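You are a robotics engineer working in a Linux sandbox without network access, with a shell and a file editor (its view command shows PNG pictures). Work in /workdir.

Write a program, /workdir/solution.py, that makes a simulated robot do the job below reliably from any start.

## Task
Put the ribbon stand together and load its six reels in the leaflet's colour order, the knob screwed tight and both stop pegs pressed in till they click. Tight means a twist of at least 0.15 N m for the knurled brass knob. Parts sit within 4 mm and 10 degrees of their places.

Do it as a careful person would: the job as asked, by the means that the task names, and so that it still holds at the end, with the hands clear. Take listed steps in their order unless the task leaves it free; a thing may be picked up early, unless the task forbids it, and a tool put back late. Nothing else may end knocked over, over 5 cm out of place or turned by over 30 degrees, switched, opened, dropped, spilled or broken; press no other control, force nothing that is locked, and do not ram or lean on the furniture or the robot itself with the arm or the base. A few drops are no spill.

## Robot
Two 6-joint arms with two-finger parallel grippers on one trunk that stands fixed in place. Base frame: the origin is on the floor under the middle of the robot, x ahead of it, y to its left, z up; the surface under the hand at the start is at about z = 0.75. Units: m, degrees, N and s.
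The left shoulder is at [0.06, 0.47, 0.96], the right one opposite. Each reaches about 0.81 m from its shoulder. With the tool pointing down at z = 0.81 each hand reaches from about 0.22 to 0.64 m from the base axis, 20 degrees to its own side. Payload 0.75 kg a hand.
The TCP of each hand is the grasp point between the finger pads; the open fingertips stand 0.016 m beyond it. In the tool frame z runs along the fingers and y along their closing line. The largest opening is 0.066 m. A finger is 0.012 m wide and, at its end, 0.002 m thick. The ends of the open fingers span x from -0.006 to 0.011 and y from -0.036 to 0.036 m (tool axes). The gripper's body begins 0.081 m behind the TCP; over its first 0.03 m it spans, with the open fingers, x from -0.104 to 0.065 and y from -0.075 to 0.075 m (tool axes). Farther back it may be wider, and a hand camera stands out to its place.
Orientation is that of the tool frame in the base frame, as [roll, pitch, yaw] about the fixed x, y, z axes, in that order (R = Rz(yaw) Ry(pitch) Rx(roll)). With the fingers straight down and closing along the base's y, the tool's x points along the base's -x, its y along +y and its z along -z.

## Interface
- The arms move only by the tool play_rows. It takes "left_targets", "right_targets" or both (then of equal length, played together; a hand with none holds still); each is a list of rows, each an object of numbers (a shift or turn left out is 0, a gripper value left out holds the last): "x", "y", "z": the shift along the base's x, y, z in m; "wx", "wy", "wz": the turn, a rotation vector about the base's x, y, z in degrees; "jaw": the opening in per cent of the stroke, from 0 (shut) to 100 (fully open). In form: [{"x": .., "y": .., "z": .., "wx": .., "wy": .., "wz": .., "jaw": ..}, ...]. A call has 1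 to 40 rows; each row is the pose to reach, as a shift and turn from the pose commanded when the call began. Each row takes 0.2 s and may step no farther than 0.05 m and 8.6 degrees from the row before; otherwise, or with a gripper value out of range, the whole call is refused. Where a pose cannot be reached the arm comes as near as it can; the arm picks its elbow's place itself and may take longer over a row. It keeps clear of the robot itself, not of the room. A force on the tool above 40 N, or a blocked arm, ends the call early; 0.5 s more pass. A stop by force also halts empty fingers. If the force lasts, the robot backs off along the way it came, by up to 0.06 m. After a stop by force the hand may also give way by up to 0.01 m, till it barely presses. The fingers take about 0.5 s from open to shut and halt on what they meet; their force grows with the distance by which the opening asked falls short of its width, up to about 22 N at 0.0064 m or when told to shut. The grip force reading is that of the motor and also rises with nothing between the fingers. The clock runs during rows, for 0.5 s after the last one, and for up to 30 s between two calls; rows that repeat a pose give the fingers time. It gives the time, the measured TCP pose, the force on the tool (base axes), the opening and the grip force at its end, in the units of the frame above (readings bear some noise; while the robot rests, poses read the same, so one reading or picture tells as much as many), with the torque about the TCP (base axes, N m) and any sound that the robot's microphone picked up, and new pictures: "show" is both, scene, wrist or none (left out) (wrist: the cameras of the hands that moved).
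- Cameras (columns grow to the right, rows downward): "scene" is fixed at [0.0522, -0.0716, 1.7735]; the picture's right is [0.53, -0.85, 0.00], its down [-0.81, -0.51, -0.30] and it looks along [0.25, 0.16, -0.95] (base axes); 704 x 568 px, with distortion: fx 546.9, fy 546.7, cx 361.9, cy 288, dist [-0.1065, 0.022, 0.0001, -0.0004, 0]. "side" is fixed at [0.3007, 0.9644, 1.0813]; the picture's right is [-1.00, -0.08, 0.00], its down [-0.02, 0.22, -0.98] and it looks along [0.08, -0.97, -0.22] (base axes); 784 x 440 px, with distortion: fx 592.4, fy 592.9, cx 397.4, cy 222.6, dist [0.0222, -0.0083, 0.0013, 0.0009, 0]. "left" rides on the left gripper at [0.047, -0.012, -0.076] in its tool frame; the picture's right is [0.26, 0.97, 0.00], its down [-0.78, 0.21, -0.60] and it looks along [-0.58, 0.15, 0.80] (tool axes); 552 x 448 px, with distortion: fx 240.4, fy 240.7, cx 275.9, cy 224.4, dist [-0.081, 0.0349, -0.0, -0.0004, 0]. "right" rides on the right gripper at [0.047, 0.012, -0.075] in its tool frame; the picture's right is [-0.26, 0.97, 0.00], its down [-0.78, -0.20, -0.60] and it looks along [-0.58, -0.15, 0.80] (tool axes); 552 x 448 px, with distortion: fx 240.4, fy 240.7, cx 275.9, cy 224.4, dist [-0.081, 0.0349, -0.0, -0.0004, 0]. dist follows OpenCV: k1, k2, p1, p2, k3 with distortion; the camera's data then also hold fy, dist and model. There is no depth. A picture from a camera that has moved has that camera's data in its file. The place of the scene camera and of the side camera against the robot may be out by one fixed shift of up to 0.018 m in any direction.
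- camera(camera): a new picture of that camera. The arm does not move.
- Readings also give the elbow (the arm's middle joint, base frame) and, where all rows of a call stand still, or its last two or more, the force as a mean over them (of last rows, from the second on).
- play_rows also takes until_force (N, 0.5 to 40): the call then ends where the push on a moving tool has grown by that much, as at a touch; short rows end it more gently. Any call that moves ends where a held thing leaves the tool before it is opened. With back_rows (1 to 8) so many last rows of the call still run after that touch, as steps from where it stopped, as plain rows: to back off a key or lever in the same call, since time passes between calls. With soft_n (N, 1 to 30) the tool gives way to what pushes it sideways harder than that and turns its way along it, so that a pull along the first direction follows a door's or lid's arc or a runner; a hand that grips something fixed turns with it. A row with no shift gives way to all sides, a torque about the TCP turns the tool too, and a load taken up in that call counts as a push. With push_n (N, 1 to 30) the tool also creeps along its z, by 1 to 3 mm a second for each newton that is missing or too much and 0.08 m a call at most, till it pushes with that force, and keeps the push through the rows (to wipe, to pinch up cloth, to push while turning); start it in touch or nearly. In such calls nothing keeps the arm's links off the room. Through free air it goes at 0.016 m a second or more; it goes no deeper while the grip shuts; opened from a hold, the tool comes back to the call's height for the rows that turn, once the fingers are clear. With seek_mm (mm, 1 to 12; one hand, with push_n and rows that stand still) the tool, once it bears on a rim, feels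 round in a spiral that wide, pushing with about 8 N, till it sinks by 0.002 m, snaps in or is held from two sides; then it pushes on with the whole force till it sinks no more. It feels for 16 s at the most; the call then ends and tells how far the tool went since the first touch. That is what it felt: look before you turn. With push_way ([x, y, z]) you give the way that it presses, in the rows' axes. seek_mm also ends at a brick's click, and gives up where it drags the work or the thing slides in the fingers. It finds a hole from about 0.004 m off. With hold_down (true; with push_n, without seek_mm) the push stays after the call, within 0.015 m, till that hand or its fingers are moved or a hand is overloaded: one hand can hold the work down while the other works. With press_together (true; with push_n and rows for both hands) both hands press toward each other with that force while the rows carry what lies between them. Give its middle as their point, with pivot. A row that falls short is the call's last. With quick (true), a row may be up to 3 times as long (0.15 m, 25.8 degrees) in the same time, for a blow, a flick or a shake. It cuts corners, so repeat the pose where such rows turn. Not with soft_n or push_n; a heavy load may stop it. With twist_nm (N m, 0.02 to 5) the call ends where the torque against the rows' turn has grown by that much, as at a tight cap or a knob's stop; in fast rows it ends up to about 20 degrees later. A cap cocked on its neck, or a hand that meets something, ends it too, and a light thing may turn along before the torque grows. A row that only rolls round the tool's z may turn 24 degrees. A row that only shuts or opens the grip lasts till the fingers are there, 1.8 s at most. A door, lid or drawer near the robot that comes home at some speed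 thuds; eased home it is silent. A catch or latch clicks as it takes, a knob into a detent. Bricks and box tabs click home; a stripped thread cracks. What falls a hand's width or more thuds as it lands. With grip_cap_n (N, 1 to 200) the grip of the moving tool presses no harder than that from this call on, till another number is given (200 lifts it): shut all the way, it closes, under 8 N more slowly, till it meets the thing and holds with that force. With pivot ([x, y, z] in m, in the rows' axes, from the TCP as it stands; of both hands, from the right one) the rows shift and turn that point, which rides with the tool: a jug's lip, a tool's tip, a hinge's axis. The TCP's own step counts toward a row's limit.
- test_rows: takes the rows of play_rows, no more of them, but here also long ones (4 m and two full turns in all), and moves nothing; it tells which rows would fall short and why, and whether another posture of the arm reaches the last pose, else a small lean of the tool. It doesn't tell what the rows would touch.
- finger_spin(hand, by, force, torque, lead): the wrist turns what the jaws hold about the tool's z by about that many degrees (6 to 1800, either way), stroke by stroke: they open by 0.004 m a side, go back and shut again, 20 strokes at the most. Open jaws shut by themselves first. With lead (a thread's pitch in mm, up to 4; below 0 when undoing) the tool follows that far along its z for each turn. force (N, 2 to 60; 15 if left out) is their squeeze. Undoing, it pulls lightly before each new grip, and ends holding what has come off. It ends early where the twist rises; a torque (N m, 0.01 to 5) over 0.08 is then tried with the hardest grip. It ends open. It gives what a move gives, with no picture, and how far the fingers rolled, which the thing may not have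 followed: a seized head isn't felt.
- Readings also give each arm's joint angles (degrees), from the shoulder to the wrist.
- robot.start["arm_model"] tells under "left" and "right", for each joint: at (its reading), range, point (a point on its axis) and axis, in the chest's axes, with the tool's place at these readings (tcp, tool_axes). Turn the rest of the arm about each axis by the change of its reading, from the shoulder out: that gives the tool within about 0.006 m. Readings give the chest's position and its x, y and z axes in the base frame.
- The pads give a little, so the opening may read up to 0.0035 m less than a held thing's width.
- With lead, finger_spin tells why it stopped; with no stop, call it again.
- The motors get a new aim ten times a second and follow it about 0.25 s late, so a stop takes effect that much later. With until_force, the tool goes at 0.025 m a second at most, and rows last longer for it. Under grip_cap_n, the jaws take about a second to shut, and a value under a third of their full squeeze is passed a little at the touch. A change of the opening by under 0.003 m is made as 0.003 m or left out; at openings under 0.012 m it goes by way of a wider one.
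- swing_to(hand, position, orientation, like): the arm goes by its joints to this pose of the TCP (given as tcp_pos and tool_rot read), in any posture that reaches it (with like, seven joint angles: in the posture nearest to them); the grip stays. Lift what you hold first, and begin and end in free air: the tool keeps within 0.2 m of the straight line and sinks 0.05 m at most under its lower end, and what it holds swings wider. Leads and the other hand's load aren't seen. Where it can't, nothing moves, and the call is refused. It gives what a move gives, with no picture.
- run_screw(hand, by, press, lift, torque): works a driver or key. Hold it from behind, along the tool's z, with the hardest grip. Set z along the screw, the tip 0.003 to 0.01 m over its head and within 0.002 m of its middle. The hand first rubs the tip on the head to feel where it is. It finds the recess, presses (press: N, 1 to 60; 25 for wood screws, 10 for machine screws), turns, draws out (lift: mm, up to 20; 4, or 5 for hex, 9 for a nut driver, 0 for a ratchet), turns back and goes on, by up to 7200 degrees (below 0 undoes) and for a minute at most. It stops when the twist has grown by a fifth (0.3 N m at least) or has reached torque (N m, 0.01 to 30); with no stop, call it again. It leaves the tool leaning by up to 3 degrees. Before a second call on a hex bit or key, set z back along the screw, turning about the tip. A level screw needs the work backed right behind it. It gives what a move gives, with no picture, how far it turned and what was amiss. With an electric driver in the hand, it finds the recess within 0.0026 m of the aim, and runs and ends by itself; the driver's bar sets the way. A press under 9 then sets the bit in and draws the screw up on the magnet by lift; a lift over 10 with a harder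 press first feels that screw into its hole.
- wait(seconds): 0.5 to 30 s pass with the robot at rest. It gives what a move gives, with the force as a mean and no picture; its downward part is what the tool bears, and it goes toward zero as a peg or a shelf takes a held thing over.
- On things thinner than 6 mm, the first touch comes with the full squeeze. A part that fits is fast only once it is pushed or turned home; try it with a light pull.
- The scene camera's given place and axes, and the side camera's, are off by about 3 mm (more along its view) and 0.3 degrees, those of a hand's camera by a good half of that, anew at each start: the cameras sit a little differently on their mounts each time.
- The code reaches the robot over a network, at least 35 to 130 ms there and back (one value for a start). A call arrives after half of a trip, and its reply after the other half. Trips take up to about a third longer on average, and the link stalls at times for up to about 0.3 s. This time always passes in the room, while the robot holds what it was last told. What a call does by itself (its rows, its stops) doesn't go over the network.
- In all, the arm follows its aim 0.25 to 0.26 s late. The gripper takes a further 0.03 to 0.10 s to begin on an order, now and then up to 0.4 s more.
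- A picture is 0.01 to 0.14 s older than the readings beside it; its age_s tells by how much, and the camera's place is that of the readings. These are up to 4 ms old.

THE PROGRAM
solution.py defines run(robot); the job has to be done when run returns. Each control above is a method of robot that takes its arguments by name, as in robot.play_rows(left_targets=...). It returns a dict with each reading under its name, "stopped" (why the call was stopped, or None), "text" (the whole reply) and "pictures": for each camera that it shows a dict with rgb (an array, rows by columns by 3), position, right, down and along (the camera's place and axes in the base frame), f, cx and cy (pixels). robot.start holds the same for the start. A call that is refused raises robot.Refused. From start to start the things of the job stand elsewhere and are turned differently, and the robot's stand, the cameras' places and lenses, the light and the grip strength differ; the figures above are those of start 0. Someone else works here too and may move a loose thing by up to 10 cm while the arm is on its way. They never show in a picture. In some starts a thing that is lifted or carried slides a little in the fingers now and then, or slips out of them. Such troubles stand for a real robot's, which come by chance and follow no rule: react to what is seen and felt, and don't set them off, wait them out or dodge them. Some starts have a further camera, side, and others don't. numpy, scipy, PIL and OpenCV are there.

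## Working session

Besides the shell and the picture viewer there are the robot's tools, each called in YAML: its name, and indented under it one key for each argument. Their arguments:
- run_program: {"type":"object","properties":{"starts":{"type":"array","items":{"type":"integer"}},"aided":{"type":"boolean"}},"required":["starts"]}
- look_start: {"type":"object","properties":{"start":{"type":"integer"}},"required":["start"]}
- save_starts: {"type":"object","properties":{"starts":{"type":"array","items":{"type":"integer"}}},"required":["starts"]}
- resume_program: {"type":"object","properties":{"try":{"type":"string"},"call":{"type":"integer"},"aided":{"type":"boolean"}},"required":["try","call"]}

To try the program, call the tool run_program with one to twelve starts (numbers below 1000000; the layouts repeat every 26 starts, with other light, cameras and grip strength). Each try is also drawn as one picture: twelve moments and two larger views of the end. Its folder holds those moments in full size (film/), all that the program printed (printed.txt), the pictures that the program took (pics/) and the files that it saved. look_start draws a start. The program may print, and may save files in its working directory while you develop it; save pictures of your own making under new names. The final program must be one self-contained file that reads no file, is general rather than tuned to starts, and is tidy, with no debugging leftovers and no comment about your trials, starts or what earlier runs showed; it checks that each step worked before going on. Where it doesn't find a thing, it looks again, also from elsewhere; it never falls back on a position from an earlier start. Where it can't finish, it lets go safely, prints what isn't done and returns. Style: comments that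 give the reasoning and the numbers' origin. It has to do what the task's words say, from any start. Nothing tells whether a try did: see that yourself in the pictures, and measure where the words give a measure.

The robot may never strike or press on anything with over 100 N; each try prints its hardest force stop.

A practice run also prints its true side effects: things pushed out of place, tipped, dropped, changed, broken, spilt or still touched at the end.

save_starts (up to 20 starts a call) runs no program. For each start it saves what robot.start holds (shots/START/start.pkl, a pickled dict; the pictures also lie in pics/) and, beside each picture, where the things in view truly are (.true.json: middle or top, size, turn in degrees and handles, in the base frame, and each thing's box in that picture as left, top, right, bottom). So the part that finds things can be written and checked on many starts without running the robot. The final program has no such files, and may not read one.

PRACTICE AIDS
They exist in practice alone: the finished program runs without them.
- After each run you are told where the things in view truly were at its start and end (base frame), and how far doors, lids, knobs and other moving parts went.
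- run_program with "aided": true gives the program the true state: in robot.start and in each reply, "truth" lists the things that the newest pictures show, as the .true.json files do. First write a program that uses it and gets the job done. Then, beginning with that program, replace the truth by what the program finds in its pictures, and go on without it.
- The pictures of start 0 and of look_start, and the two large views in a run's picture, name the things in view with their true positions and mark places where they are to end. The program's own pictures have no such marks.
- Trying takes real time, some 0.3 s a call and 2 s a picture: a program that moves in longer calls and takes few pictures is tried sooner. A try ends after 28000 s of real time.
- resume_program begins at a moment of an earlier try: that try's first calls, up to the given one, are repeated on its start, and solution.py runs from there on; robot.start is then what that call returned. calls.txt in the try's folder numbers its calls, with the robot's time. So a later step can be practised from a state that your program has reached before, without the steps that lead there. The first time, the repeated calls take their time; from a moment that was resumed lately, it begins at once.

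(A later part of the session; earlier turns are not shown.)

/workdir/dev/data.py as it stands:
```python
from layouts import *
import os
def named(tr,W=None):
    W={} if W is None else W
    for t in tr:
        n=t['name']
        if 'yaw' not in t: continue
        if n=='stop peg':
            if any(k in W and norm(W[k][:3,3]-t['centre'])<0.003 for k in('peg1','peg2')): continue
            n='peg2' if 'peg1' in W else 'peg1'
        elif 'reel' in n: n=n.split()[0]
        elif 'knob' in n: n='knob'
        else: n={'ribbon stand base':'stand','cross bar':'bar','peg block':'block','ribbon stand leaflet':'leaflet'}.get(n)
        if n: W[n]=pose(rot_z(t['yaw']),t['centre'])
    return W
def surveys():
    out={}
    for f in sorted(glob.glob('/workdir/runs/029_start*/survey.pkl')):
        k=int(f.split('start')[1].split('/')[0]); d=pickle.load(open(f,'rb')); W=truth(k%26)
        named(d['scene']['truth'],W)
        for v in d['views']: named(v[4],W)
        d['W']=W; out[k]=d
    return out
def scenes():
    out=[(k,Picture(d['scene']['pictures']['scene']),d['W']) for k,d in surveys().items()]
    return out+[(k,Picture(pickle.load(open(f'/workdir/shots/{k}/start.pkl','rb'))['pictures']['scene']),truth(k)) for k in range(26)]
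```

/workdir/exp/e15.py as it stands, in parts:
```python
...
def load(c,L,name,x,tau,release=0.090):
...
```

```bash
cd /workdir; cat exp/lab.py; for f in e15 e16 e17 e18 e19; do echo "#### $f"; cat exp/$f.py; done
```

```text
import pickle,time,os
np.set_printoptions(precision=2,suppress=True,linewidth=200)
class LabCell:
    def __init__(s,robot):
        s.robot=robot; s.arms={}; s.n=0; s.shots=[]; s.sight=[]; s.reply=robot.start
        start=robot.start; resumed=start.get('t',1)>0
        if resumed: start=robot.wait(seconds=0.5); start['pictures']={h:robot.camera(camera=h)['pictures'][h] for h in SIDE}
        s.arms={h:Arm(s,h,start) for h in SIDE}
        if resumed:
            st=pickle.load(open('/workdir/v/state.pkl','rb'))
            for h,a in s.arms.items(): a.offset,a.mount=st[h]
            s.W=st['W']; s.truth=st['truth']
            for a in s.arms.values(): a.relax()
        else:
            s.truth=robot.start['truth']; s.W={}
            for t in s.truth:
                n=t['name']
                if 'yaw' not in t: continue
                if n=='stop peg': n='peg2' if 'peg1' in s.W else 'peg1'
                elif 'reel' in n: n=n.split()[0]
                elif 'knob' in n: n='knob'
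                elif 'base' in n: n='stand'
                s.W[n]=pose(rot_z(t['yaw']),t['centre'])
            s.W['stand'][2,3]=TABLE
    def state(s): pickle.dump({**{h:(a.offset,a.mount) for h,a in s.arms.items()},'W':s.W,'truth':s.truth},open('state.pkl','wb'))
    def call(s,m,**kw):
        r=getattr(s.robot,m)(**kw); s.n+=1
        if 'left_tcp_pos' in r:
            s.reply=r
            for a in s.arms.values(): a.read(r)
        extra=[l for l in r['text'].split('\n') if not l.startswith(('t:','left_','right_','chest','stops so far','left joints','right joints','taken'))]
        if extra or r['stopped']: print(f'  [{s.n} {m}]',r['stopped'],extra)
        return r
    def obst(s,skip=()):
        B=[(pose(None,(0.5,0,0.25)),(1,2,0.5)),(pose(None,(-0.013,0,0.433)),(0.2,0.6,0.4))]
        for n,T in s.W.items():
            if n in skip: continue
            if n=='stand': B+=[(T@pose(None,(0,0,0.01)),(0.1,0.05,0.01)),(T@pose(None,(0,0,0.07)),(0.012,0.017,0.072))]
            elif n=='cross bar': B.append((T,(0.113,0.01,0.008)))
            elif n=='peg block': B.append((T,(0.04,0.015,0.008)))
            elif n=='ribbon stand leaflet': B.append((T@pose(rot((54,0,0)))@pose(None,(0,0,-0.02)),(0.21,0.164,0.02)))
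            elif n in('knob','peg1','peg2'): B.append((pose(None,T[:3,3]),(0.012,0.012,0.008)))
            elif n in ('red','green','blue','pink','purple','yellow'): B.append((T,(0.025,0.025,0.012)))
        return Obstacles(B)
    def go(s,a,T,skip=(),**kw):
        q=a.posture(T); assert q is not None,('unreachable',inverse(a.hand,T))
        a.travel(q,s.obst(skip),**kw)
    def park(s,a): a.travel(vec(-20,-15,100,0,85,0),s.obst())
    def note(s,tag,P,items):
        s.shots.append((tag,P.rgb.astype(np.uint8),{k:v for k,v in P.__dict__.items() if k not in('rgb','soft')},items))
    def save(s): pickle.dump([(t,rgb,d,[(sh.__dict__,X) for sh,X in it]) for t,rgb,d,it in s.shots],open('shots.pkl','wb')); s.state()
    def see(s,a,shape,W,spread,reach=20,screens=(),P=None,tag=''):
        P=P or a.look(); X0=inv(P.place)@W
        F=max((fit_shape(P,shape,X,spread,(8,6,4,3,2,2),screens,prior=X0) for X in (slide_search(P,shape,X0,reach,screens,3) if reach else [X0])),key=lambda f:f.amount)
        V=P.place@F.X; s.note(tag,P,[(shape,F.X),*screens]); s.P=P; s.F=F
        print(f'{s.n} see {tag} share {F.share:.2f} n {F.amount:.0f} off',(V[:3,3]-W[:3,3])*1000,rotvec(V[:3,:3]@W[:3,:3].T))
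        return V
    def calibrate(s,a,sh=None):
        sg=SIDE[a.hand]; S=s.W['stand']; pics=[]; obs=[]; sh=sh or stand_shape()
        out=bearing(S[:3,3]-shoulder(a.hand))
        for back,tilt,td,yaw in ((0.08,20,0,0),(0.16,55,-35*sg,-20*sg),(0.12,40,30*sg,70*sg)):
            T=tool(S[:3,3]+(0,0,0.2)-back*heading(out+td),out+yaw,tilt,out+td)
            s.go(a,T); P=a.look(); pics.append(P); a.find_mount(pics); P.hidden=finger_mask(P,a.mount,a.width); P.place=a.tool()@a.mount
            s.see(a,sh,S,vec(6,6,6,.03,.03,.03),50,P=P,tag='cal'); obs.append((P.q,s.F.X))
            def res(o): 
                r=[]
                for q,X in obs:
                    V=forward(a.hand,q+o)[0]@a.mount@X; r+=[*((V[:3,3]-S[:3,3])/0.002),*(rotvec(V[:3,:3]@S[:3,:3].T)/0.4)]
                return np.r_[r,o/3]
            a.offset=least_squares(res,a.offset).x
        print(a.hand,'offset',a.offset,'res',res(a.offset),'mount',(a.mount-a.given_mount)[:3,3]*1000)
def tool(p,yaw=0,tilt=0,tdir=0,at=(0,0,0)):
    """tool x points to heading yaw+180; fingers tilt toward heading tdir; tool point `at` lies at p"""
    R=rot(np.cross(-UP,heading(tdir))*tilt)@rot_z(yaw)@np.diag([-1.,1,-1])
    return pose(R,np.array(p)-R@np.array(at))
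ff=lambda a:' '.join(f'{v:5.2f}' for v in a)
_sw=Arm.swing
def _swing(a,cmd):
    q,aim=a.q,a.aim; r=_sw(a,cmd)
    open('swings.txt','a').write(f"{a.cell.n} {a.hand[0]} cmd {ff(cmd-aim)} | moved {ff(a.q-q)} | slack {ff(a.aim-a.q)} | band {ff(a.band(a.q)[0,:5])} / {ff(a.band(a.q)[1,:5])} | {ff((a.tool()-a.tool(q))[:3,3]*1000)}\n")
    if r['stopped']: raise Trouble('swing stopped')
    return r
Arm.swing=_swing
def st(c,a,T,**kw):
    n=c.n; ok=a.settle(T,**kw); print(f'{c.n}   settle {ok} in {c.n-n}',(a.tool()-T)[:3,3]*1000,round(gap(a.tool(),T)[1],2))
def run(robot):
    c=LabCell(robot)
    try: job(c,c.arms['left'],c.arms['right'])
    finally: c.save()
def level(S): return pose(rot_z(bearing(S[:3,0])),S[:3,3])
def levelat(S,h):
    p=apply(S,(0,0,h)); return pose(rot_z(bearing(S[:3,0])),p-(0,0,h))
def tr(c,*names):
    r=c.robot.camera(camera='scene'); return ' '.join(f"{t['name'][:14]} {t['centre']} y{t['yaw']:.0f} t{t.get('tilt')} {t.get('foot_top_z')}" for t in r['truth'] if 'yaw' in t and any(n in t['name'] for n in names))
#### e15
def probe(c,a,T):
    s=forward(a.hand,a.aim)[0]; row=dict(zip(("x","y","z","wx","wy","wz"),map(float,np.r_[T[:3,3]-s[:3,3],rotvec(T[:3,:3]@s[:3,:3].T)])))
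    return c.robot.test_rows(**{a.hand+'_targets':[row]})['text']
def aligned(T0,H,point,axis):
    z=T0[:3,:3]@H[:3,2]; R=turn_onto(z*np.sign(z@axis),axis)@T0[:3,:3]; return pose(R,point-R@H[:3,3])
def keepout(c,L):
    out=[]
    for y,z,yaw,tilt,td in ((.1,.775,0,0,0),(.1,.775,-90,0,0),(.1,.775,-45,0,0),(.1,.775,-170,0,0),(.1,.775,-135,0,0),(.1,.775,0,30,0),(.1,.775,-45,30,-45),(.1,.775,-90,30,-90),(.1,.775,-170,30,-170),
        (.1,.81,-90,0,0),(.1,.84,-90,0,0),(.1,.86,-90,0,0),(.1,.88,-90,0,0),(.0,.775,-90,0,0),(.25,.775,-90,0,0),(.25,.775,0,0,0),(.1,.775,-90,-30,-90),(.1,.775,0,-20,0),(.1,.775,0,45,0),(.6,.775,0,0,0)):
        lo,hi=0.15,0.40
        for k in range(7):
            m=(lo+hi)/2; t=probe(c,L,tool((m,y,z),yaw,tilt,td))
            if 'body' in t: lo=m
            else: hi=m; last=t
        out.append((tool((hi,y,z),yaw,tilt,td),L.width)); print(y,z,yaw,tilt,td,round(hi,3),last[:10])
    pickle.dump(out,open('keep.pkl','wb'))
def load(c,L,name,x,tau,release=0.090):
    S=c.W['stand']; sh=stand_shape(True,True,c.on); W=pose(None,c.W[name][:3,3]); at=(0.004,0,0.0085)
    ob=c.obst([name]); best=[]
    for hd in range(-180,180,15):
        q=L.posture(tool(W[:3,3],hd,tau,hd,at),10)
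        if q is not None: best.append((min(ob.clearance(L.balls(q,0.066)[16:]),0.02)-abs(q[3])*1e-4-abs(q[5])*2e-5,hd))
    hd=max(best)[1]; G=lambda back:tool(W[:3,3],hd,tau,hd,(0.004,0,0.0085+back))
    c.go(L,G(0.07),jaw=0.066)
    W=c.see(L,REEL,W,vec(1,1,.1,.02,.02,.002),30,tag='reel'); st(c,L,G(0.03),way=G(0)[:3,2],within=0.001)
    W=c.see(L,REEL,pose(None,W[:3,3]),vec(1,1,.1,.005,.005,.002),6,tag='reel'); st(c,L,G(0),way=G(0)[:3,2],within=0.001)
    L.set_jaw(0,4); print('w',L.width,L.grip); H=inv(L.tool())@W
    L.glide(shifted(L.tool(),(0,0,0.04)))
    def held(P=None):
        nonlocal H
        V=c.see(L,REEL,L.tool()@H,vec(8,8,.1,.004,.004,.004),0,P=P,tag='held'); H=inv(L.tool())@V; print('  H',H[:3,3]*1000,H[:3,2]); return V
    held(); L.load=np.array([(*H[:3,3],0.03)]); end=np.sign(x)
    inward=lambda:-end*S[:3,0]
    goal=lambda x,z=0:aligned(tool((0,0,0),bearing(inward())+180,90-tau,bearing(inward())),H,apply(S,(end*x,0,BAR_AXIS+z)),inward())
    c.go(L,goal(0.16,0),skip=[name]); print('q',L.q)
    def both(tag):
        nonlocal S
        P=L.look(); V=held(P); S=c.see(L,sh,levelat(S,.12),vec(.5,.5,3,.01,.01,.005),12,[(REEL,c.F.X)],P,tag=tag); r=inv(S)@V; print('  rel',r[:3,3]*1000-(0,0,123),r[:3,2],'F',c.reply['left_ft_force']); S=levelat(S,.12)
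    both('peek'); st(c,L,goal(0.132),tip=H[:3,3],way=inward(),within=0.0007); both('front')
    for xx in (0.118,0.104,release):
        L.glide(goal(xx),0.003); both('in')
    L.set_jaw(0.066); L.load=NO_LOAD; W=L.tool()@H
    tip=(0.0094,0,0.016); push=lambda x:tool(apply(S,(end*x,0,BAR_AXIS)),bearing(inward())+180,90-tau,bearing(inward()),tip)
    L.glide(push(release+0.012+0.015)); print(tr(c,name,'stand base'))
    L.set_jaw(0.024)
    def onbar(W):
        nonlocal S
        P=L.look(); W=c.see(L,REEL,W,vec(2,2,.1,.002,.002,.005),8,P=P,tag='on'); S=c.see(L,sh,levelat(S,.12),vec(.5,.5,3,.01,.01,.005),12,[(REEL,c.F.X)],P,tag='st'); r=inv(S)@W; print('  rel',r[:3,3]*1000-(0,0,123),r[:3,2],tr(c,name,'stand base')); S=levelat(S,.12)
    onbar(W)
    L.glide(push(abs(x)+0.012),0.004); print('tip',apply(inv(S)@L.tool(),tip)*1000); onbar(S@pose(rot_y(90),(x,0,BAR_AXIS-0.001)))
    L.glide(push(0.135),0.008); onbar(S@pose(rot_y(90),(x,0,BAR_AXIS-0.001))); c.on.append(x); c.W['stand']=S; c.W[name]=S@pose(rot_y(90),(x,0,BAR_AXIS))
def job(c,L,R):
    keepout(c,L); c.on=[]
    load(c,L,'yellow',0.028,28); print('DONE',c.n)
#### e16
def aligned(T0,H,point,axis):
    z=T0[:3,:3]@H[:3,2]; R=turn_onto(z*np.sign(z@axis),axis)@T0[:3,:3]; return pose(R,point-R@H[:3,3])
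def pegpose(p,pin): return pose(frame(-heading(pin),UP),(p[0],p[1],TABLE+PEG_RADIUS))
def findpeg(c,L,p):
    P=L.look(); best=None
    for pin in range(0,360,30):
        X0=inv(P.place)@pegpose(p,pin)
        for X in slide_search(P,PEG,X0,30,count=2):
            F=fit_shape(P,PEG,X,vec(15,1,.1,.003,.02,.02),(5,4,3,2,2),prior=X0)
            if best is None or F.amount>best.amount: best=F
    c.note('peg',P,[(PEG,best.X)]); W=P.place@best.X; print('peg',round(best.share,2),W[:3,3],bearing(-W[:3,2])); return W
def pick(c,L,W,hd,tau):
    G=lambda back:tool((W[0,3],W[1,3],TABLE+PEG_RADIUS),hd,tau,hd,(0.0045,0,0.0125+back))
    c.go(L,G(0.06),jaw=0.03); W=findpeg(c,L,W[:3,3]); pin=bearing(-W[:3,2])
    if abs(wrap(pin-hd))<40: hd=pin
    st(c,L,G(0.02),way=G(0)[:3,2],within=0.001)
    W=c.see(L,PEG,W,vec(10,1,.1,.002,.005,.005),6,tag='peg'); st(c,L,G(0),way=G(0)[:3,2],within=0.0007,along=0.0008)
    L.set_jaw(0,4); print('w',L.width,L.grip); H=inv(L.tool())@W
    L.glide(shifted(L.tool(),(0,0,0.03))); return H
def job(c,L,R):
    S=c.W['stand']; c.on=[0.028]; c.W['peg1']=pose(None,(0.47,0.021,0.756)); c.W.pop('peg2',None)
    print(tr(c,'stop peg'))
    W=c.W['peg1']; c.go(L,tool(W[:3,3],-48,20,-48,(0.0045,0,0.07)),jaw=0.03); W=findpeg(c,L,W[:3,3]); pin=bearing(-W[:3,2])
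    hd=pin if abs(wrap(pin+48))<90 else pin+180; flip=hd!=pin
    H=pick(c,L,W,hd,20)
    new=(-135 if flip else 45)+(30 if flip else -90); T=tool((0.33,0.33,TABLE+PEG_RADIUS),new,20,new,(0.0045,0,0.0125))
    c.go(L,shifted(T,(0,0,0.03)),skip=['peg1']); st(c,L,shifted(T,(0,0,0.001))); L.set_jaw(0.025); W=L.tool()@H; L.glide(L.tool()@pose(None,(0,0,-0.05)))
    W=c.W['peg1']=findpeg(c,L,W[:3,3]); print(tr(c,'stop peg'),'RELAYED',c.n)
    tau=25; H=pick(c,L,W,bearing(-W[:3,2]),tau); sh=stand_shape(True,True,c.on)
    def held(P=None):
        nonlocal H
        V=c.see(L,PEG,L.tool()@H,vec(8,8,.1,.003,.003,.003),0,P=P,tag='held'); H=inv(L.tool())@V; print('  H',H[:3,3]*1000,H[:3,2]); return V
    held(); end=1; inward=lambda:-end*S[:3,0]; TIP=vec(0,0,-PEG_HEAD/2-PEG_PIN)
    goal=lambda h,x=0:aligned(tool((0,0,0),bearing(inward())+180,90-tau,bearing(inward())),H,apply(S,(end*(PEG_HOLE+x),0,BAR_AXIS+0.006-TIP[2]+h)),UP)
    c.go(L,goal(0.015,0.02),skip=['peg1']); print('q',L.q)
    def both(tag):
        nonlocal S
        P=L.look(); V=held(P); S=c.see(L,sh,levelat(S,.12),vec(.5,.5,3,.01,.01,.005),12,[(PEG,c.F.X)],P,tag=tag); r=inv(S)@V; print('  tip',apply(r,TIP)*1000-(104,0,129),r[:3,2],'F',c.reply['left_ft_force']); p=apply(S,(end*PEG_HOLE,0,.129)); S=level(S); S=shifted(S,p-apply(S,(end*PEG_HOLE,0,.129)))
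    both('peek')
    for k in range(2): st(c,L,goal(0.003),tip=apply(H,TIP),within=0.0003); both('above')
    print('ABOVE',c.n); d=L.stroke(goal(0.003),apply(H,TIP),-UP,0.004)
    for k in range(3): L.swing(L.aim+d*(1 if k==0 else .75)); both('in'); print(tr(c,'stop peg','stand base'))
    c.W['stand']=S; c.W['H']=H; print('IN',c.n)
#### e17
def aligned(T0,H,point,axis):
    z=T0[:3,:3]@H[:3,2]; R=turn_onto(z*np.sign(z@axis),axis)@T0[:3,:3]; return pose(R,point-R@H[:3,3])
def pegpose(p,pin): return pose(frame(-heading(pin),UP),(p[0],p[1],TABLE+PEG_RADIUS))
def findpeg(c,L,p):
    P=L.look(); best=None
    for pin in range(0,360,30):
        X0=inv(P.place)@pegpose(p,pin)
        for X in slide_search(P,PEG,X0,30,count=2):
            F=fit_shape(P,PEG,X,vec(15,1,.1,.003,.02,.02),(5,4,3,2,2),prior=X0)
            if best is None or F.amount>best.amount: best=F
    c.note('peg',P,[(PEG,best.X)]); W=P.place@best.X; print('peg',round(best.share,2),W[:3,3],bearing(-W[:3,2])); return W
def pick(c,L,W,hd,tau):
    G=lambda back:tool((W[0,3],W[1,3],TABLE+PEG_RADIUS),hd,tau,hd,(0.0045,0,0.0125+back))
    c.go(L,G(0.06),jaw=0.03); W=findpeg(c,L,W[:3,3]); pin=bearing(-W[:3,2])
    if abs(wrap(pin-hd))<40: hd=pin
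    st(c,L,G(0.02),way=G(0)[:3,2],within=0.001)
    W=c.see(L,PEG,W,vec(10,1,.1,.002,.005,.005),6,tag='peg'); st(c,L,G(0),way=G(0)[:3,2],within=0.0007,along=0.0008)
    L.set_jaw(0,4); print('w',L.width,L.grip); H=inv(L.tool())@W
    L.glide(shifted(L.tool(),(0,0,0.03))); return H
def job(c,L,R):
    S=c.W['stand']; c.on=[0.028]; c.W['peg1']=pose(None,(0.47,0.021,0.756)); c.W.pop('peg2',None)
    tau=20; H=pose(rot_y(90+tau),(0.0045,0,0.0125)); sh=stand_shape(True,True,c.on); print(-H[:3,2])
    def held(P=None):
        nonlocal H
        V=c.see(L,PEG,L.tool()@H,vec(8,8,.1,.003,.003,.003),0,P=P,tag='held'); H=inv(L.tool())@V; print('  H',H[:3,3]*1000,H[:3,2]); return V
    held(); end=1; inward=lambda:-end*S[:3,0]; TIP=vec(0,0,-PEG_HEAD/2-PEG_PIN)
    goal=lambda h,x=0:aligned(tool((0,0,0),bearing(inward())+180,90-tau,bearing(inward())),H,apply(S,(end*(PEG_HOLE+x),0,BAR_AXIS+0.006-TIP[2]+h)),UP)
    c.go(L,goal(0.015,0.02),skip=['peg1']); print('q',L.q)
    def both(tag):
        nonlocal S
        P=L.look(); V=held(P); S=c.see(L,sh,levelat(S,.12),vec(.5,.5,3,.01,.01,.005),12,[(PEG,c.F.X)],P,tag=tag); r=inv(S)@V; print('  tip',apply(r,TIP)*1000-(104,0,129),r[:3,2],'F',c.reply['left_ft_force']); p=apply(S,(end*PEG_HOLE,0,.129)); S=level(S); S=shifted(S,p-apply(S,(end*PEG_HOLE,0,.129)))
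    both('peek')
    for k in range(2): st(c,L,goal(0.003),tip=apply(H,TIP),within=0.0003); both('above')
    print('ABOVE',c.n); d=L.stroke(goal(0.003),apply(H,TIP),-UP,0.004)
    for k in range(3): L.swing(L.aim+d*(1 if k==0 else .75)); both('in'); print(tr(c,'stop peg','stand base'))
    c.W['stand']=S; c.W['H']=H; print('IN',c.n)
#### e18
def aligned(T0,H,point,axis):
    z=T0[:3,:3]@H[:3,2]; R=turn_onto(z*np.sign(z@axis),axis)@T0[:3,:3]; return pose(R,point-R@H[:3,3])
def job(c,L,R):
    S=c.W['stand']; c.W.pop('peg1',None); c.W.pop('peg2',None); B=S@pose(None,(0,0,BAR_AXIS))
    tau=20; H=pose(rot_y(90+tau),(0.0045,0,0.0125)); reel=pose(rot_y(90),(0.028,0,-0.001))
    P=L.look(); P.hidden[:]=False
    H=inv(L.tool())@c.see(L,PEG,L.tool()@H,vec(2,1.5,.1,.002,.0005,.002),0,P=P,tag='held'); print('  H',H[:3,3]*1000,H[:3,2])
    inward=lambda:-B[:3,0]; TIP=vec(0,0,-PEG_HEAD/2-PEG_PIN)
    goal=lambda h,x=0,y=0:aligned(tool((0,0,0),bearing(inward())+180,90-tau,bearing(inward())),H,apply(B,(PEG_HOLE+x,y,0.006-TIP[2]+h)),UP)
    c.go(L,goal(0.010))
    def both(tag,keep=True):
        nonlocal B
        P=L.look(); V=L.tool()@H; ic=inv(P.place)
        B2=c.see(L,BAR,B,vec(.1,.2,1,.003,.003,.0015),0,[(PEG,ic@V),(REEL,ic@B@reel)],P,tag=tag); r=inv(B2)@V
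        p=apply(B2,(PEG_HOLE,0,.006)); B2=level(B2); B2=shifted(B2,p-apply(B2,(PEG_HOLE,0,.006)))
        print('  tip',apply(r,TIP)*1000-(104,0,6),'kin',apply(inv(B)@V,TIP)*1000-(104,0,6),r[:3,2],'F',c.reply['left_ft_force'])
        if keep: B=B2
    both('peek'); st(c,L,goal(0.006),tip=apply(H,TIP)); both('above')
    for x,y in ((0,0),(0.001,0),(-0.001,0),(0,0.001),(0.002,0),(-0.002,0)):
        print('TRY',x,y); st(c,L,goal(0.002,x,y),tip=apply(H,TIP),within=0.0003); both('near',False)
        d=L.stroke(goal(0.002),apply(H,TIP),-UP,0.006); L.swing(L.aim+d); both('in',False); print(tr(c,'stop peg','stand base'),c.n)
        L.glide(goal(0.008,x,y)); both('up')
#### e19
def job(c,L,R):
    T=L.tool(); L.look(); print('look diff',(L.tool()-T)[:3,3]*1000); c.call('wait',seconds=0.5); print('wait diff',(L.tool()-T)[:3,3]*1000)
    print(tr(c,'stop peg','stand base'))
    for f in (4,8,12,16,20):
        r=L.play([L.aim]*8,push_n=f,push_way=[0,0,-1]); print(f,r['t'],'moved',(L.tool()-T)[:3,3]*1000,'F',r['left_ft_force'],r['left_wrist_torque'],L.width); print(tr(c,'stop peg','stand base')); c.note('p',L.look(),[])
        if 'click' in r['text']: print(r['text']); break
    L.relax(); print('relaxed',(L.tool()-T)[:3,3]*1000); L.set_jaw(0.025); print(tr(c,'stop peg','stand base')); c.note('p',L.look(),[])
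    L.glide(shifted(L.tool(),(0,0,0.03))); print(tr(c,'stop peg','stand base')); c.note('p',L.look(),[])
```

```bash
cd /workdir; (timeout 3000 python3 dev/dry.py "range(10,26)" dry2 > /tmp/dry2.txt 2>&1 &) ; cat exp/common.py; ls runs/028_start24 | head -20; python3 - <<'E'
import json
d=json.load(open('/workdir/shots/0/pics/000_scene.true.json')) if __import__('os').path.exists('/workdir/shots/0/pics/000_scene.true.json') else None
print(json.dumps(d)[:3000])
E
```

```text
import pickle,time,os
class Lab:
    def __init__(s,robot):
        s.r=robot; s.last=robot.start; s.log=[]; s.n=0
    def rec(s,tag,r):
        s.last=r; s.log.append((tag,r)); return r
    def T(s,h):
        return pose(Rotation.from_euler('xyz',s.last[h+'_tool_rot'],degrees=True).as_matrix(),s.last[h+'_tcp_pos'])
    def q(s,h): return np.delete(np.array(s.last[h+'_joint angles'],float),2)
    def rows(s,T0,Ts,jaw=None):
        out=[]
        for T in Ts:
            d=T[:3,3]-T0[:3,3]; w=rotvec(T[:3,:3]@T0[:3,:3].T)
            r=dict(zip(['x','y','z','wx','wy','wz'],map(float,[*d,*w])))
            if jaw is not None: r['jaw']=jaw
            out.append(r)
        return out
    def line(s,h,T1,v=0.03,w=7,jaw=None,hold=0,tag='',**kw):
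        T0=s.T(h); d=T1[:3,3]-T0[:3,3]; rv=rotvec(T1[:3,:3]@T0[:3,:3].T)
        n=max(1,int(np.ceil(max(norm(d)/v,norm(rv)/w))))
        Ts=[pose(rot(rv*k/n)@T0[:3,:3],T0[:3,3]+d*k/n) for k in list(range(1,n+1))+[n]*hold]
        return s.rec(tag,s.r.play_rows(**{h+'_targets':s.rows(T0,Ts,jaw)},**kw))
    def jmove(s,h,T1,jaw=None,tag='',**kw):
        q0=s.q(h); sol=inverse(h,T1)
        if not sol: print('unreachable',tag); return None
        q1=min(sol,key=lambda q:norm(q-q0))
        n=1
        while True:
            Ts=[forward(h,q0+(q1-q0)*k/n)[0] for k in range(n+1)]
            if all(norm(a[:3,3]-b[:3,3])<0.04 and norm(rotvec(a[:3,:3]@b[:3,:3].T))<8 for a,b in zip(Ts,Ts[1:])): break
            n+=1
        for i in range(0,n,20):
            r=s.rec(tag,s.r.play_rows(**{h+'_targets':s.rows(Ts[i],Ts[i+1:i+21],jaw)},**(kw if i+20>=n else {})))
            if r['stopped']: print('STOP',tag,r['stopped'])
        return r
    def step(s,h,d,tag='',n=1,hold=0,**kw):
        rows=[dict(x=float(d[0]*k/n),y=float(d[1]*k/n),z=float(d[2]*k/n)) for k in list(range(1,n+1))+[n]*hold]
        return s.rec(tag,s.r.play_rows(**{h+'_targets':rows},**kw))
    def pic(s,c,tag=''):
        r=s.r.camera(camera=c); s.log.append((tag,r)); return r
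    def save(s): pickle.dump([('start',s.r.start)]+s.log,open('log.pkl','wb'))
def tool(p,yaw=0,tilt=0,tdir=0):
    """tool x points to heading yaw+180; fingers tilt toward heading tdir"""
    R=rot_z(yaw)@np.diag([-1.,1,-1])
    return pose(rot(np.cross(-UP,heading(tdir))*tilt)@R,p)
np.set_printoptions(precision=4,suppress=True,linewidth=200)
calls.txt
film
film.png
pics
printed.txt
shots.pkl
solution.py
state.pkl
swings.txt
{"time_s": 0.0, "things": [{"name": "ribbon stand base", "centre": [0.495, 0.116, 0.82], "size": [0.2, 0.1, 0.141], "yaw": 77.0, "tilt": 0, "foot_top_z": [0.75, 0.891], "box": [348, 178, 453, 267]}, {"name": "cross bar", "centre": [0.269, 0.06, 0.758], "size": [0.226, 0.02, 0.016], "yaw": -83.0, "tilt": 0, "foot_top_z": [0.75, 0.766], "box": [310, 297, 419, 350]}, {"name": "purple ribbon reel", "centre": [0.266, 0.238, 0.762], "size": [0.054, 0.054, 0.024], "yaw": 24.0, "tilt": 0, "foot_top_z": [0.75, 0.774], "box": [272, 262, 300, 292]}, {"name": "blue ribbon reel", "centre": [0.328, 0.352, 0.762], "size": [0.054, 0.054, 0.024], "yaw": -144.0, "tilt": 0, "foot_top_z": [0.75, 0.774], "box": [243, 209, 272, 238]}, {"name": "green ribbon reel", "centre": [0.439, -0.048, 0.762], "size": [0.054, 0.054, 0.024], "yaw": 98.0, "tilt": 0, "foot_top_z": [0.75, 0.774], "box": [443, 265, 472, 295]}, {"name": "yellow ribbon reel", "centre": [0.426, 0.286, 0.762], "size": [0.054, 0.054, 0.024], "yaw": 48.0, "tilt": 0, "foot_top_z": [0.75, 0.774]}, {"name": "pink ribbon reel", "centre": [0.285, -0.155, 0.762], "size": [0.054, 0.054, 0.024], "yaw": -135.0, "tilt": 0, "foot_top_z": [0.75, 0.774], "box": [451, 360, 483, 391]}, {"name": "red ribbon reel", "centre": [0.614, -0.18, 0.762], "size": [0.054, 0.054, 0.024], "yaw": -173.0, "tilt": 0, "foot_top_z": [0.75, 0.774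], "box": [540, 229, 569, 258]}, {"name": "knurled brass knob", "centre": [0.338, -0.075, 0.758], "size": [0.023, 0.023, 0.017], "yaw": 79.0, "tilt": 0, "foot_top_z": [0.75, 0.767], "box": [437, 324, 450, 337]}, {"name": "stop peg", "centre": [0.378, 0.145, 0.756], "size": [0.013, 0.013, 0.027], "yaw": -35.0, "tilt": 90, "foot_top_z": [0.75, 0.763]}, {"name": "stop peg", "centre": [0.427, -0.214, 0.756], "size": [0.013, 0.013, 0.027], "yaw": 11.0, "tilt": 90, "foot_top_z": [0.75, 0.763]}, {"name": "peg block", "centre": [0.35, 0.025, 0.758], "size": [0.08, 0.03, 0.016], "yaw": -90.0, "tilt": 0, "foot_top_z": [0.75, 0.766], "box": [381, 281, 423, 316]}, {"name": "spacer strip", "centre": [0.37, -0.35, 0.754], "size": [0.019, 0.11, 0.009], "yaw": -88.0, "tilt": 0, "foot_top_z": [0.75, 0.759], "box": [560, 387, 586, 421]}, {"name": "spacer strip", "centre": [0.37, -0.403, 0.754], "size": [0.019, 0.11, 0.009], "yaw": -91.0, "tilt": 0, "foot_top_z": [0.75, 0.759], "box": [583, 399, 605, 435]}, {"name": "ribbon stand leaflet", "centre": [0.707, 0.097, 0.883], "size": [0.42, 0.193, 0.265], "yaw": -91.0, "tilt": 0, "foot_top_z": [0.75, 1.015], "box": [352, -6, 608, 231]}, {"name": "purple album page", "centre": [0.545, -0.34, 0.77], "size": [0.125, 0.115, 0.012], "yaw": -89.0, "tilt": 0, "foot_top_z": [0.764, 0.776], "box": [604, 277, 651, 348]}]}
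```

```bash
cd /workdir; for f in e10 e11 e12 e13 e14; do echo "#### $f"; cat exp/$f.py; done; for r in 020 021 022; do echo == $r; cut -c1-220 runs/${r}_start24/printed.txt | head -70; done
```

```text
#### e10
def level(S): return pose(rot_z(bearing(S[:3,0])),S[:3,3])
def levelat(S,h):
    p=apply(S,(0,0,h)); return pose(rot_z(bearing(S[:3,0])),p-(0,0,h))
def job(c,L,R):
    c.park(R); c.calibrate(L); S=c.W['stand']; sh=stand_shape()
    S=c.see(L,sh,S,vec(1.5,1.5,3,.01,.01,.005),30,tag='stand')
    B=c.W['cross bar']; along=lambda B:bearing(B[:3,0]) if abs(wrap(bearing(B[:3,0])+90))<90 else bearing(B[:3,0])+180
    at=(0.004,0,0.013)
    c.go(L,tool(B[:3,3]+(0,0,0.05),along(B),at=at),jaw=0.04)
    B=c.see(L,BAR,B,vec(1,1.5,5,.01,.01,.005),tag='bar'); st(c,L,tool(B[:3,3]+(0,0,0.018),along(B),at=at),within=0.001)
    B=c.see(L,BAR,B,vec(1,1.5,5,.01,.01,.005),tag='bar'); at=(0.004,0,0.0155); L.glide(tool(B[:3,3],along(B),at=at),0.004); print('down',(inv(L.tool())@B)[:3,3]*1000)
    L.set_jaw(0,4); print('w',L.width,L.grip); H=inv(L.tool())@B
    L.glide(shifted(L.tool(),(0,0,0.04)))
    B=c.see(L,BAR,L.tool()@H,vec(2,8,2,.004,.002,.003),tag='held'); H=inv(L.tool())@B; print('H',H[:3,3]*1000,rotvec(H[:3,:3]))
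    flip=pose(rot_z(0 if S[:3,0]@B[:3,0]>0 else 180))
    goal=lambda h,y=0:S@pose(None,(0,y,STUD_TOP+0.008+h))@flip@inv(H)
    L.glide(shifted(L.tool(),(0,0,0.14)),0.02)
    c.go(L,goal(0.02),skip=['cross bar'])
    for h,y in ((0.012,0.022),(0.012,-0.022),(0.004,0),(0.004,0)):
        st(c,L,goal(h,y),tip=H[:3,3],within=0.001 if y else 0.0004)
        P=L.look(); B=c.see(L,BAR,L.tool()@H,vec(2,8,2,.004,.002,.003),0,P=P,tag='held'); H=inv(L.tool())@B
        S2=c.see(L,sh,levelat(S,.13),vec(.5,.5,3,.01,.01,.005),10,[(BAR,c.F.X)],P,tag='stand'); print('  top',apply(S2,(0,0,.135))*1000,'rel',(inv(S2)@B)[:3,3]*1000,rotvec((inv(S2)@B@flip)[:3,:3]),'H',H[:3,3]*1000)
        if y: S=levelat(S2,.13)
    for h in (-0.004,-0.016,-0.026,-0.030):
        L.glide(goal(h),0.003); print(c.n,'lag',(L.tool()-goal(h))[:3,3]*1000,c.reply['left_ft_force'])
        P=L.look(); B=c.see(L,BAR,L.tool()@H,vec(2,8,2,.004,.002,.003),0,P=P,tag='held')
        S2=c.see(L,sh,S,vec(.5,.5,3,.01,.01,.005),10,[(BAR,c.F.X)],P,tag='stand'); print('  rel',(inv(S2)@B)[:3,3]*1000,rotvec((inv(S2)@B@flip)[:3,:3]))
    L.relax(); L.set_jaw(0.035); L.glide(shifted(L.tool(),(0,0,0.04)),jaw=0.05)
    S=c.W['stand']=c.see(L,stand_shape(True),S,vec(.5,.5,3,.01,.01,.005),10,tag='done'); c.W['cross bar']=S@pose(None,(0,0,BAR_AXIS))
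    print('BAR DONE',c.n)
#### e11
_bar=job
def job(c,L,R):
    if c.robot.start.get('t',1)==0: _bar(c,L,R)
    S=c.W['stand']; sh=stand_shape(True)
    K=c.W['knob']; K=pose(None,K[:3,3]); at=(0.001,0,0.011)
    out=bearing(K[:3,3]-shoulder('left'))
    c.go(L,tool(K[:3,3]+(0,0,0.04),out,at=at),jaw=0.045)
    for h in (0.015,0.0):
        K=c.see(L,KNOB,K,vec(1,1,.1,.01,.01,.002),tag='knob'); st(c,L,tool(K[:3,3]+(0,0,h),out,at=at))
    K=c.see(L,KNOB,K,vec(1,1,.1,.01,.01,.002),tag='knob'); print('before',(inv(L.tool())@K)[:3,3]*1000)
    L.set_jaw(0,4); print('w',L.width,L.grip); H=inv(L.tool())@K
    L.glide(shifted(L.tool(),(0,0,0.04)))
    K=c.see(L,KNOB,L.tool()@H,vec(2,2,.1,.003,.003,.002),tag='held'); H=inv(L.tool())@K; print('H',H[:3,3]*1000,rotvec(H[:3,:3]))
    L.glide(shifted(L.tool(),(0,0,0.14)),0.02)
    yaw=bearing(S[:3,3]-shoulder('left'))
    goal=lambda h,b=0:tool(apply(S,(0,0,STUD_TOP+0.008+h))-b*heading(yaw+90),yaw,at=H[:3,3])
    c.go(L,goal(0.02),skip=['knob'])
    for h,b in ((0.012,0.025),(0.012,-0.025),(0.004,0),(0.004,0)):
        st(c,L,goal(h,b),tip=H[:3,3],within=0.001 if b else 0.0004)
        P=L.look(); K=c.see(L,KNOB,L.tool()@H,vec(2,2,.1,.002,.002,.002),0,P=P,tag='held'); H=inv(L.tool())@K
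        S2=c.see(L,sh,S,vec(.5,.5,3,.01,.01,.005),10,[(KNOB,c.F.X)],P,tag='stand'); print('  top',apply(S2,(0,0,.135))*1000,'rel',(inv(S2)@K)[:3,3]*1000,'H',H[:3,3]*1000)
        if b: S=levelat(S2,.13)
    for h in (0.0,-0.003,-0.006):
        L.swing(L.aims([L.posture(goal(h))])[0]); print(c.n,'lag',(L.tool()-goal(h))[:3,3]*1000,c.reply['left_ft_force'])
        P=L.look(); K=c.see(L,KNOB,L.tool()@H,vec(2,2,.1,.002,.002,.002),0,P=P,tag='held')
        S2=c.see(L,sh,S,vec(.5,.5,3,.01,.01,.005),10,[(KNOB,c.F.X)],P,tag='stand'); print('  rel',(inv(S2)@K)[:3,3]*1000)
    c.W['stand']=S; c.W['knob']=K; print('KNOB ON',c.n)
    for k in range(3):
        print(L.q); r=c.call('finger_spin',hand='left',by=720,lead=1.0); print(L.q,L.width)
        P=L.look(); K=c.see(L,KNOB,K,vec(2,2,.1,.002,.002,.004),5,P=P,tag='held')
        S2=c.see(L,sh,S,vec(.5,.5,3,.01,.01,.005),10,[(KNOB,c.F.X)],P,tag='stand'); print('  rel',(inv(S2)@K)[:3,3]*1000,'tool',(inv(S2)@L.tool())[:3,3]*1000)
#### e12
def roll(a,to,step=20,**kw):
    n=int(abs(to-a.aim[5])/step)+1; first=a.aim.copy(); out=None
    cmds=[first+vec(0,0,0,0,0,(to-first[5])*(k+1)/n) for k in range(n)]
    per=int(170/step)
    for i in range(0,n,per):
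        out=a.play(cmds[i:i+per],**kw)
        if out['stopped']: break
    return out
def job(c,L,R):
    S=c.W['stand']; K=c.W['knob']; sh=stand_shape(); print(tr(c,'knob','cross','stand base'))
    def look():
        nonlocal K
        P=L.look(); X=inv(P.place)@K; F=fit_shape(P,KNOB,X,vec(2,2,.1,.002,.002,.004),(5,3,2,2)); K=P.place@F.X; c.note('k',P,[(KNOB,F.X)])
        print(c.n,'t',c.reply['t'],'knob',round(F.share,2),(inv(S)@K)[:3,3]*1000,'in tool',(inv(L.tool())@K)[:3,3]*1000,'q6',round(L.q[5]),'w',L.width,'tq',c.reply['left_wrist_torque'],'F',c.reply['left_ft_force'],'lag6',round(L.aim[5]-L.q[5],1)); print('    ',tr(c,'knob','cross','stand base'))
    L.swing(L.q+L.band(L.q)[1]*(0,1,1,0,0,0)); look()
    for k in range(7):
        r=roll(L,-165,twist_nm=0.3); look()
        L.set_jaw(0.033); roll(L,165); L.set_jaw(0,3); 
        if r['stopped']: break
    look()
#### e13
def roll(a,to,step=20,**kw):
    n=int(abs(to-a.aim[5])/step)+1; first=a.aim.copy(); out=None
    cmds=[first+vec(0,0,0,0,0,(to-first[5])*(k+1)/n) for k in range(n)]
    per=min(38,int(170/step))
    for i in range(0,n,per):
        out=a.play(cmds[i:i+per],**kw)
        if out['stopped']: break
    return out
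def job(c,L,R):
    K=pose(None,(0.494,0.206,0.888))
    def knob():
        nonlocal K
        P=L.look()
        F=max((fit_shape(P,KNOB,inv(P.place)@shifted(K,(0,0,dz)),vec(1,1,.1,.003,.003,.003),(7,5,3,2,2)) for dz in (-.002,0,.002)),key=lambda f:f.share); K=pose(None,(P.place@F.X)[:3,3]); c.note('k',P,[(KNOB,F.X)])
        return f'{F.share:.2f} {(inv(L.tool())@K)[:3,3]*1000}'
    def rel():
        t=c.robot.camera(camera='scene')['truth']; k=[x for x in t if 'knurled' in x['name']][0]; s=[x for x in t if 'stand base' in x['name']][0]
        return f"rel {wrap(k['yaw']-s['yaw'])} stand {s['yaw']} {s['centre'][:2]} knob {k['foot_top_z']}"
    for n in range(3):
        roll(L,165)
        for k in range(2 if n==0 else 1):
            print(knob()); T=pose(frame(-UP,L.tool()[:3,0]),K[:3,3]+(0,0,0.0135)); st(c,L,T,tip=vec(0,0,0.0135))
        L.set_jaw(0); print(c.n,'shut',knob(),rel())
        for to in (85,5,-75,-160):
            r=roll(L,to,10,push_n=10,twist_nm=0.2); print(round(L.q[5]),r['t'],'tq',r['left_wrist_torque'],'F',r['left_ft_force'],knob(),rel())
            if r['stopped']: break
        if r['stopped']: break
        L.relax(); L.set_jaw(0.033)
    print('STOP',c.n)
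    for k in range(4):
        r=roll(L,L.aim[5]-4,1.5,push_n=12); print(round(L.q[5],1),r['t'],'tq',r['left_wrist_torque'],'F',r['left_ft_force'],knob(),rel())
    L.relax(); L.set_jaw(0.04); print(rel()); L.glide(shifted(L.tool(),(0,0,0.05))); print(tr(c,'knob','stand base','cross'))
#### e14
def probe(c,a,T):
    s=forward(a.hand,a.aim)[0]; row=dict(zip(("x","y","z","wx","wy","wz"),map(float,np.r_[T[:3,3]-s[:3,3],rotvec(T[:3,:3]@s[:3,:3].T)])))
    return c.robot.test_rows(**{a.hand+'_targets':[row]})
def job(c,L,R):
    S=c.W['stand']=pose(rot_z(75),(0.496,0.205,TABLE)); c.W['cross bar']=S@pose(None,(0,0,BAR_AXIS)); c.W['knob']=S@pose(None,(0,0,.14)); sh=stand_shape(True,True)
    c.W['ribbon stand leaflet']=pose(rot_z(-89),(0.705,0.155,0.883))
    L.set_jaw(0.066); c.calibrate(L,sh)
    F=c.W['ribbon stand leaflet']@pose(rot_x(54))
    for u,v,d in ((0.09,-0.105,0.16),(0.09,-0.105,0.26)):
        p=apply(F,(u,v,0)); best=[]
        for roll in range(-60,61,15):
          for side in (-15,0,15,30):
            C=pose(frame(-F[:3,2]+side/57*F[:3,0],F[:3,0])@rot_x(-18)@rot_z(roll),p+d*unit(F[:3,2]-side/57*F[:3,0])); T=C@inv(L.mount); q=L.posture(T)
            if q is not None and c.obst().clearance(L.balls(q))>0.015: best.append((abs(roll)/3+abs(side),len(best),T))
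        if best: c.go(L,min(best)[2]); P=L.look(); c.note('leaflet',P,[]); print('leaflet',c.n,min(best)[0])
    c.go(L,tool((0.33,0.25,0.9),0)); print('READY',c.n)
    r=probe(c,L,tool((0.216,0.1,0.775),-90)); print(r['text'],list(r))
    r=probe(c,L,tool((0.26,0.1,0.775),-90)); print(r['text'])
== 020
[ 32.41  35.2   69.15  -2.94  76.2  164.59] 0.0332 ribbon stand b [0.494, 0.206, 0.82] y78 t0 [0.75, 0.891] knurled brass  [0.494, 0.206, 0.891] y-34 t0 [0.883, 0.9]
knob 0.9378300043079337 [0.75 1.29 5.27]
8   settle True in 5 [-0.   -0.29  0.13] 0.13
knob 0.8896335265815204 [-0.2  -0.32 14.88]
11   settle True in 2 [ 0.12 -0.09 -0.26] 0.16
knob 0.899062094909854 [-1.49  0.34 16.14] 31.0
F [9.4, -7.2, 2.7]
140.8 -0.23 tq [0.11, 0.37, 0.05] F [8.8, -5.2, 1.3] rel -135.0 stand 78.0 [-0.61  0.11 14.9 ]
116.7 -0.18 tq [0.18, 0.25, 0.06] F [5.5, -4.8, 1.6] rel -159.0 stand 78.0 [-0.63  0.17 15.12]
112.8 -0.27 tq [0.14, 0.17, 0.01] F [3.2, -2.9, 0.4] rel -163.0 stand 78.0 [-0.62  0.18 15.18]
108.5 0.0 tq [0.23, 0.25, 0.05] F [5.5, -5.1, -0.1] rel -167.0 stand 78.0 [-0.48  0.06 14.89]
104.9 -0.35 tq [0.03, 0.03, 0.03] F [-0.6, -0.5, -0.1] rel -171.0 stand 78.0 [-0.45  0.09 14.83]
100.8 -0.3 tq [0.13, 0.18, 0.02] F [3.5, -2.3, 0.6] rel -175.0 stand 78.0 [-0.51  0.15 14.91]
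96.9 -0.34 tq [0.26, 0.32, 0.05] F [4.7, -3.7, 0.6] rel -179.0 stand 78.0 [-0.51  0.17 14.96]
92.9 -0.38 tq [0.14, 0.13, 0.02] F [3.2, -2.8, 0.1] rel 177.0 stand 78.0 [-0.57  0.2  15.12]
88.6 -0.03 tq [0.13, 0.07, 0.04] F [1.3, -2.0, 0.0] rel 172.0 stand 78.0 [-0.56  0.16 15.14]
85.0 -0.45 tq [-0.06, 0.05, 0.07] F [-0.9, 0.0, -0.6] rel 169.0 stand 78.0 [-1.14  0.4  15.8 ]
81.0 -0.46 tq [0.2, 0.29, 0.05] F [3.9, -3.7, -0.8] rel 165.0 stand 78.0 [-0.44  0.11 14.91]
76.6 -0.1 tq [0.15, 0.07, 0.04] F [-0.8, -1.2, -0.7] rel 160.0 stand 78.0 [-0.44  0.06 14.92]
72.8 -0.27 tq [0.04, -0.05, 0.04] F [-1.3, -0.9, -0.4] rel 157.0 stand 78.0 [-0.44  0.08 14.89]
68.6 -0.08 tq [0.06, -0.07, 0.02] F [-1.7, -0.7, -0.8] rel 152.0 stand 78.0 [-0.45  0.05 14.95]
65.0 -0.47 tq [0.06, 0.36, 0.08] F [4.7, -3.0, 0.4] rel 149.0 stand 78.0 [-1.01  0.21 15.55]
60.9 -0.37 tq [0.01, -0.12, 0.04] F [-3.4, 2.6, -0.7] rel 145.0 stand 78.0 [-0.44  0.05 14.89]
56.9 -0.34 tq [0.03, -0.05, 0.03] F [-2.3, 1.7, 0.3] rel 141.0 stand 78.0 [-1.14  0.24 15.73]
53.0 -0.48 tq [-0.05, -0.08, 0.02] F [-3.4, 1.3, 1.1] rel 137.0 stand 78.0 [-1.12  0.23 15.75]
48.7 -0.16 tq [0.15, -0.01, 0.05] F [-0.6, -1.3, -0.3] rel 132.0 stand 78.0 [-0.48  0.1  15.04]
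44.7 -0.13 tq [0.08, 0.08, 0.01] F [-1.1, 0.0, -0.4] rel 128.0 stand 78.0 [-1.24  0.25 15.93]
ribbon stand b [0.494, 0.206, 0.82] y78 t0 [0.75, 0.891] cross bar [0.495, 0.206, 0.873] y-102 t0 [0.865, 0.881] knurled brass  [0.494, 0.206, 0.891] y-154 t0 [0.882, 0.899]
ribbon stand b [0.494, 0.206, 0.82] y78 t0 [0.75, 0.891] cross bar [0.495, 0.206, 0.873] y-102 t0 [0.865, 0.881] knurled brass  [0.494, 0.206, 0.891] y-154 t0 [0.882, 0.899]
== 021
0.90 [ 1.63 -0.62 14.82]
8   settle True in 4 [ 0.04 -0.41  0.05] 0.11
0.91 [ 0.53  0.36 13.39]
11   settle True in 2 [-0.17  0.02  0.02] 0.24
12 shut 0.88 [ 1.    0.02 12.55] rel 128.0 stand 78.0 [0.495, 0.206] knob [0.883, 0.9]
85 220.6 tq [0.25, 0.45, 0.04] F [-2.2, 0.1, 17.1] 0.89 [ 0.82  0.2  12.5 ] rel 48.0 stand 78.0 [0.495, 0.205] knob [0.883, 0.9]
5 223.1 tq [0.03, 0.2, 0.06] F [-2.5, 1.0, 16.1] 0.92 [ 0.85 -0.02 12.09] rel -32.0 stand 78.0 [0.496, 0.205] knob [0.882, 0.9]
-74 225.6 tq [0.11, 0.31, 0.06] F [-7.0, 4.8, 13.2] 0.99 [ 1.01 -0.13 11.38] rel -112.0 stand 78.0 [0.495, 0.205] knob [0.882, 0.899]
-160 228.3 tq [0.0, 0.18, 0.06] F [-7.2, 3.9, 13.5] 0.70 [-1.83  0.58 14.69] rel 163.0 stand 78.0 [0.496, 0.205] knob [0.882, 0.899]
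0.95 [ 0.02  0.89 10.63]
31   settle True in 4 [ 0.14 -0.33 -0.01] 0.39
32 shut 0.94 [ 0.11  0.08 13.24] rel 162.0 stand 78.0 [0.495, 0.205] knob [0.882, 0.899]
86 242.6 tq [-0.09, -0.12, 0.02] F [-12.3, 7.1, 7.8] 0.90 [-0.16  0.16 13.  ] rel 81.0 stand 78.0 [0.496, 0.205] knob [0.882, 0.899]
5 245.1 tq [0.14, 0.39, 0.06] F [1.4, 0.0, 18.3] 0.94 [ 0.21 -0.   12.33] rel 0.0 stand 78.0 [0.496, 0.205] knob [0.882, 0.899]
-74 247.6 tq [-0.07, -0.01, 0.25] F [-14.3, 8.5, 9.2] 1.00 [ 0.39 -0.08 11.92] rel -79.0 stand 78.0 [0.496, 0.205] knob [0.881, 0.898]
  [40 play_rows] stopped in row 9 (left hand): the held thing left the tool; the commanded pose is now the measured one ['stopped in row 9 (left hand): the held thing left the tool; the commanded pose is now the measured
-147 250.5 tq [-0.11, -0.1, 0.08] F [-2.3, 1.6, -2.0] 0.00 [-8.72  1.92  9.52] rel -79.0 stand 75.0 [0.49, 0.206] knob [0.883, 0.902]
STOP 42
-150.0 252.6 tq [0.07, 0.31, 0.07] F [9.3, -5.2, 7.3] 0.00 [-14.61   0.53   8.58] rel -79.0 stand 75.0 [0.493, 0.205] knob [0.882, 0.9]
-153.9 253.8 tq [0.05, 0.26, 0.14] F [10.3, -6.6, 12.3] 0.00 [-18.21   0.69   9.42] rel -79.0 stand 75.0 [0.495, 0.205] knob [0.881, 0.899]
-157.5 255.1 tq [0.15, 0.38, 0.13] F [11.0, -6.9, 14.2] 0.00 [-19.04   1.26  11.14] rel -79.0 stand 75.0 [0.495, 0.205] knob [0.881, 0.899]
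-161.4 256.4 tq [-0.07, 0.19, 0.17] F [9.2, -5.0, 13.5] 0.00 [-20.46   1.99  12.07] rel -79.0 stand 75.0 [0.495, 0.205] knob [0.881, 0.898]
rel -79.0 stand 75.0 [0.496, 0.205] knob [0.881, 0.898]
ribbon stand b [0.496, 0.205, 0.82] y75 t0 [0.75, 0.891] cross bar [0.496, 0.205, 0.873] y-105 t0 [0.865, 0.881] knurled brass  [0.496, 0.205, 0.889] y-4 t0 [0.881, 0.898]
== 022
6 see cal share 0.93 n 390 off [-1.57  1.04 -2.97] [ 0.43  0.66 -0.17]
8 see cal share 0.87 n 324 off [-4.41  2.33 -5.91] [1.   1.02 0.37]
11 see cal share 0.88 n 392 off [-0.16 -2.41  1.11] [-0.26  0.34 -0.25]
left offset [-1.19 -0.2  -0.3   2.85  0.73 -2.48] res [-0.24  0.4   0.31  0.51  1.08 -0.04  0.26  0.12  0.35  0.86  0.6   0.01  0.12 -0.4   0.45 -0.28  0.91 -0.34 -0.4  -0.07 -0.1   0.95  0.24 -0.83] mount [ 1.43  1.07 -
leaflet 14 10.0
READY 17
left hand would fall short: row 1 (row 1: the arm would meet the robot's body; short by 0.045 m and 18.0 degrees; no clear posture reaches the last pose from here) ['stopped', 'text', 'left hand would fall short', 'truth
every row is in reach
```

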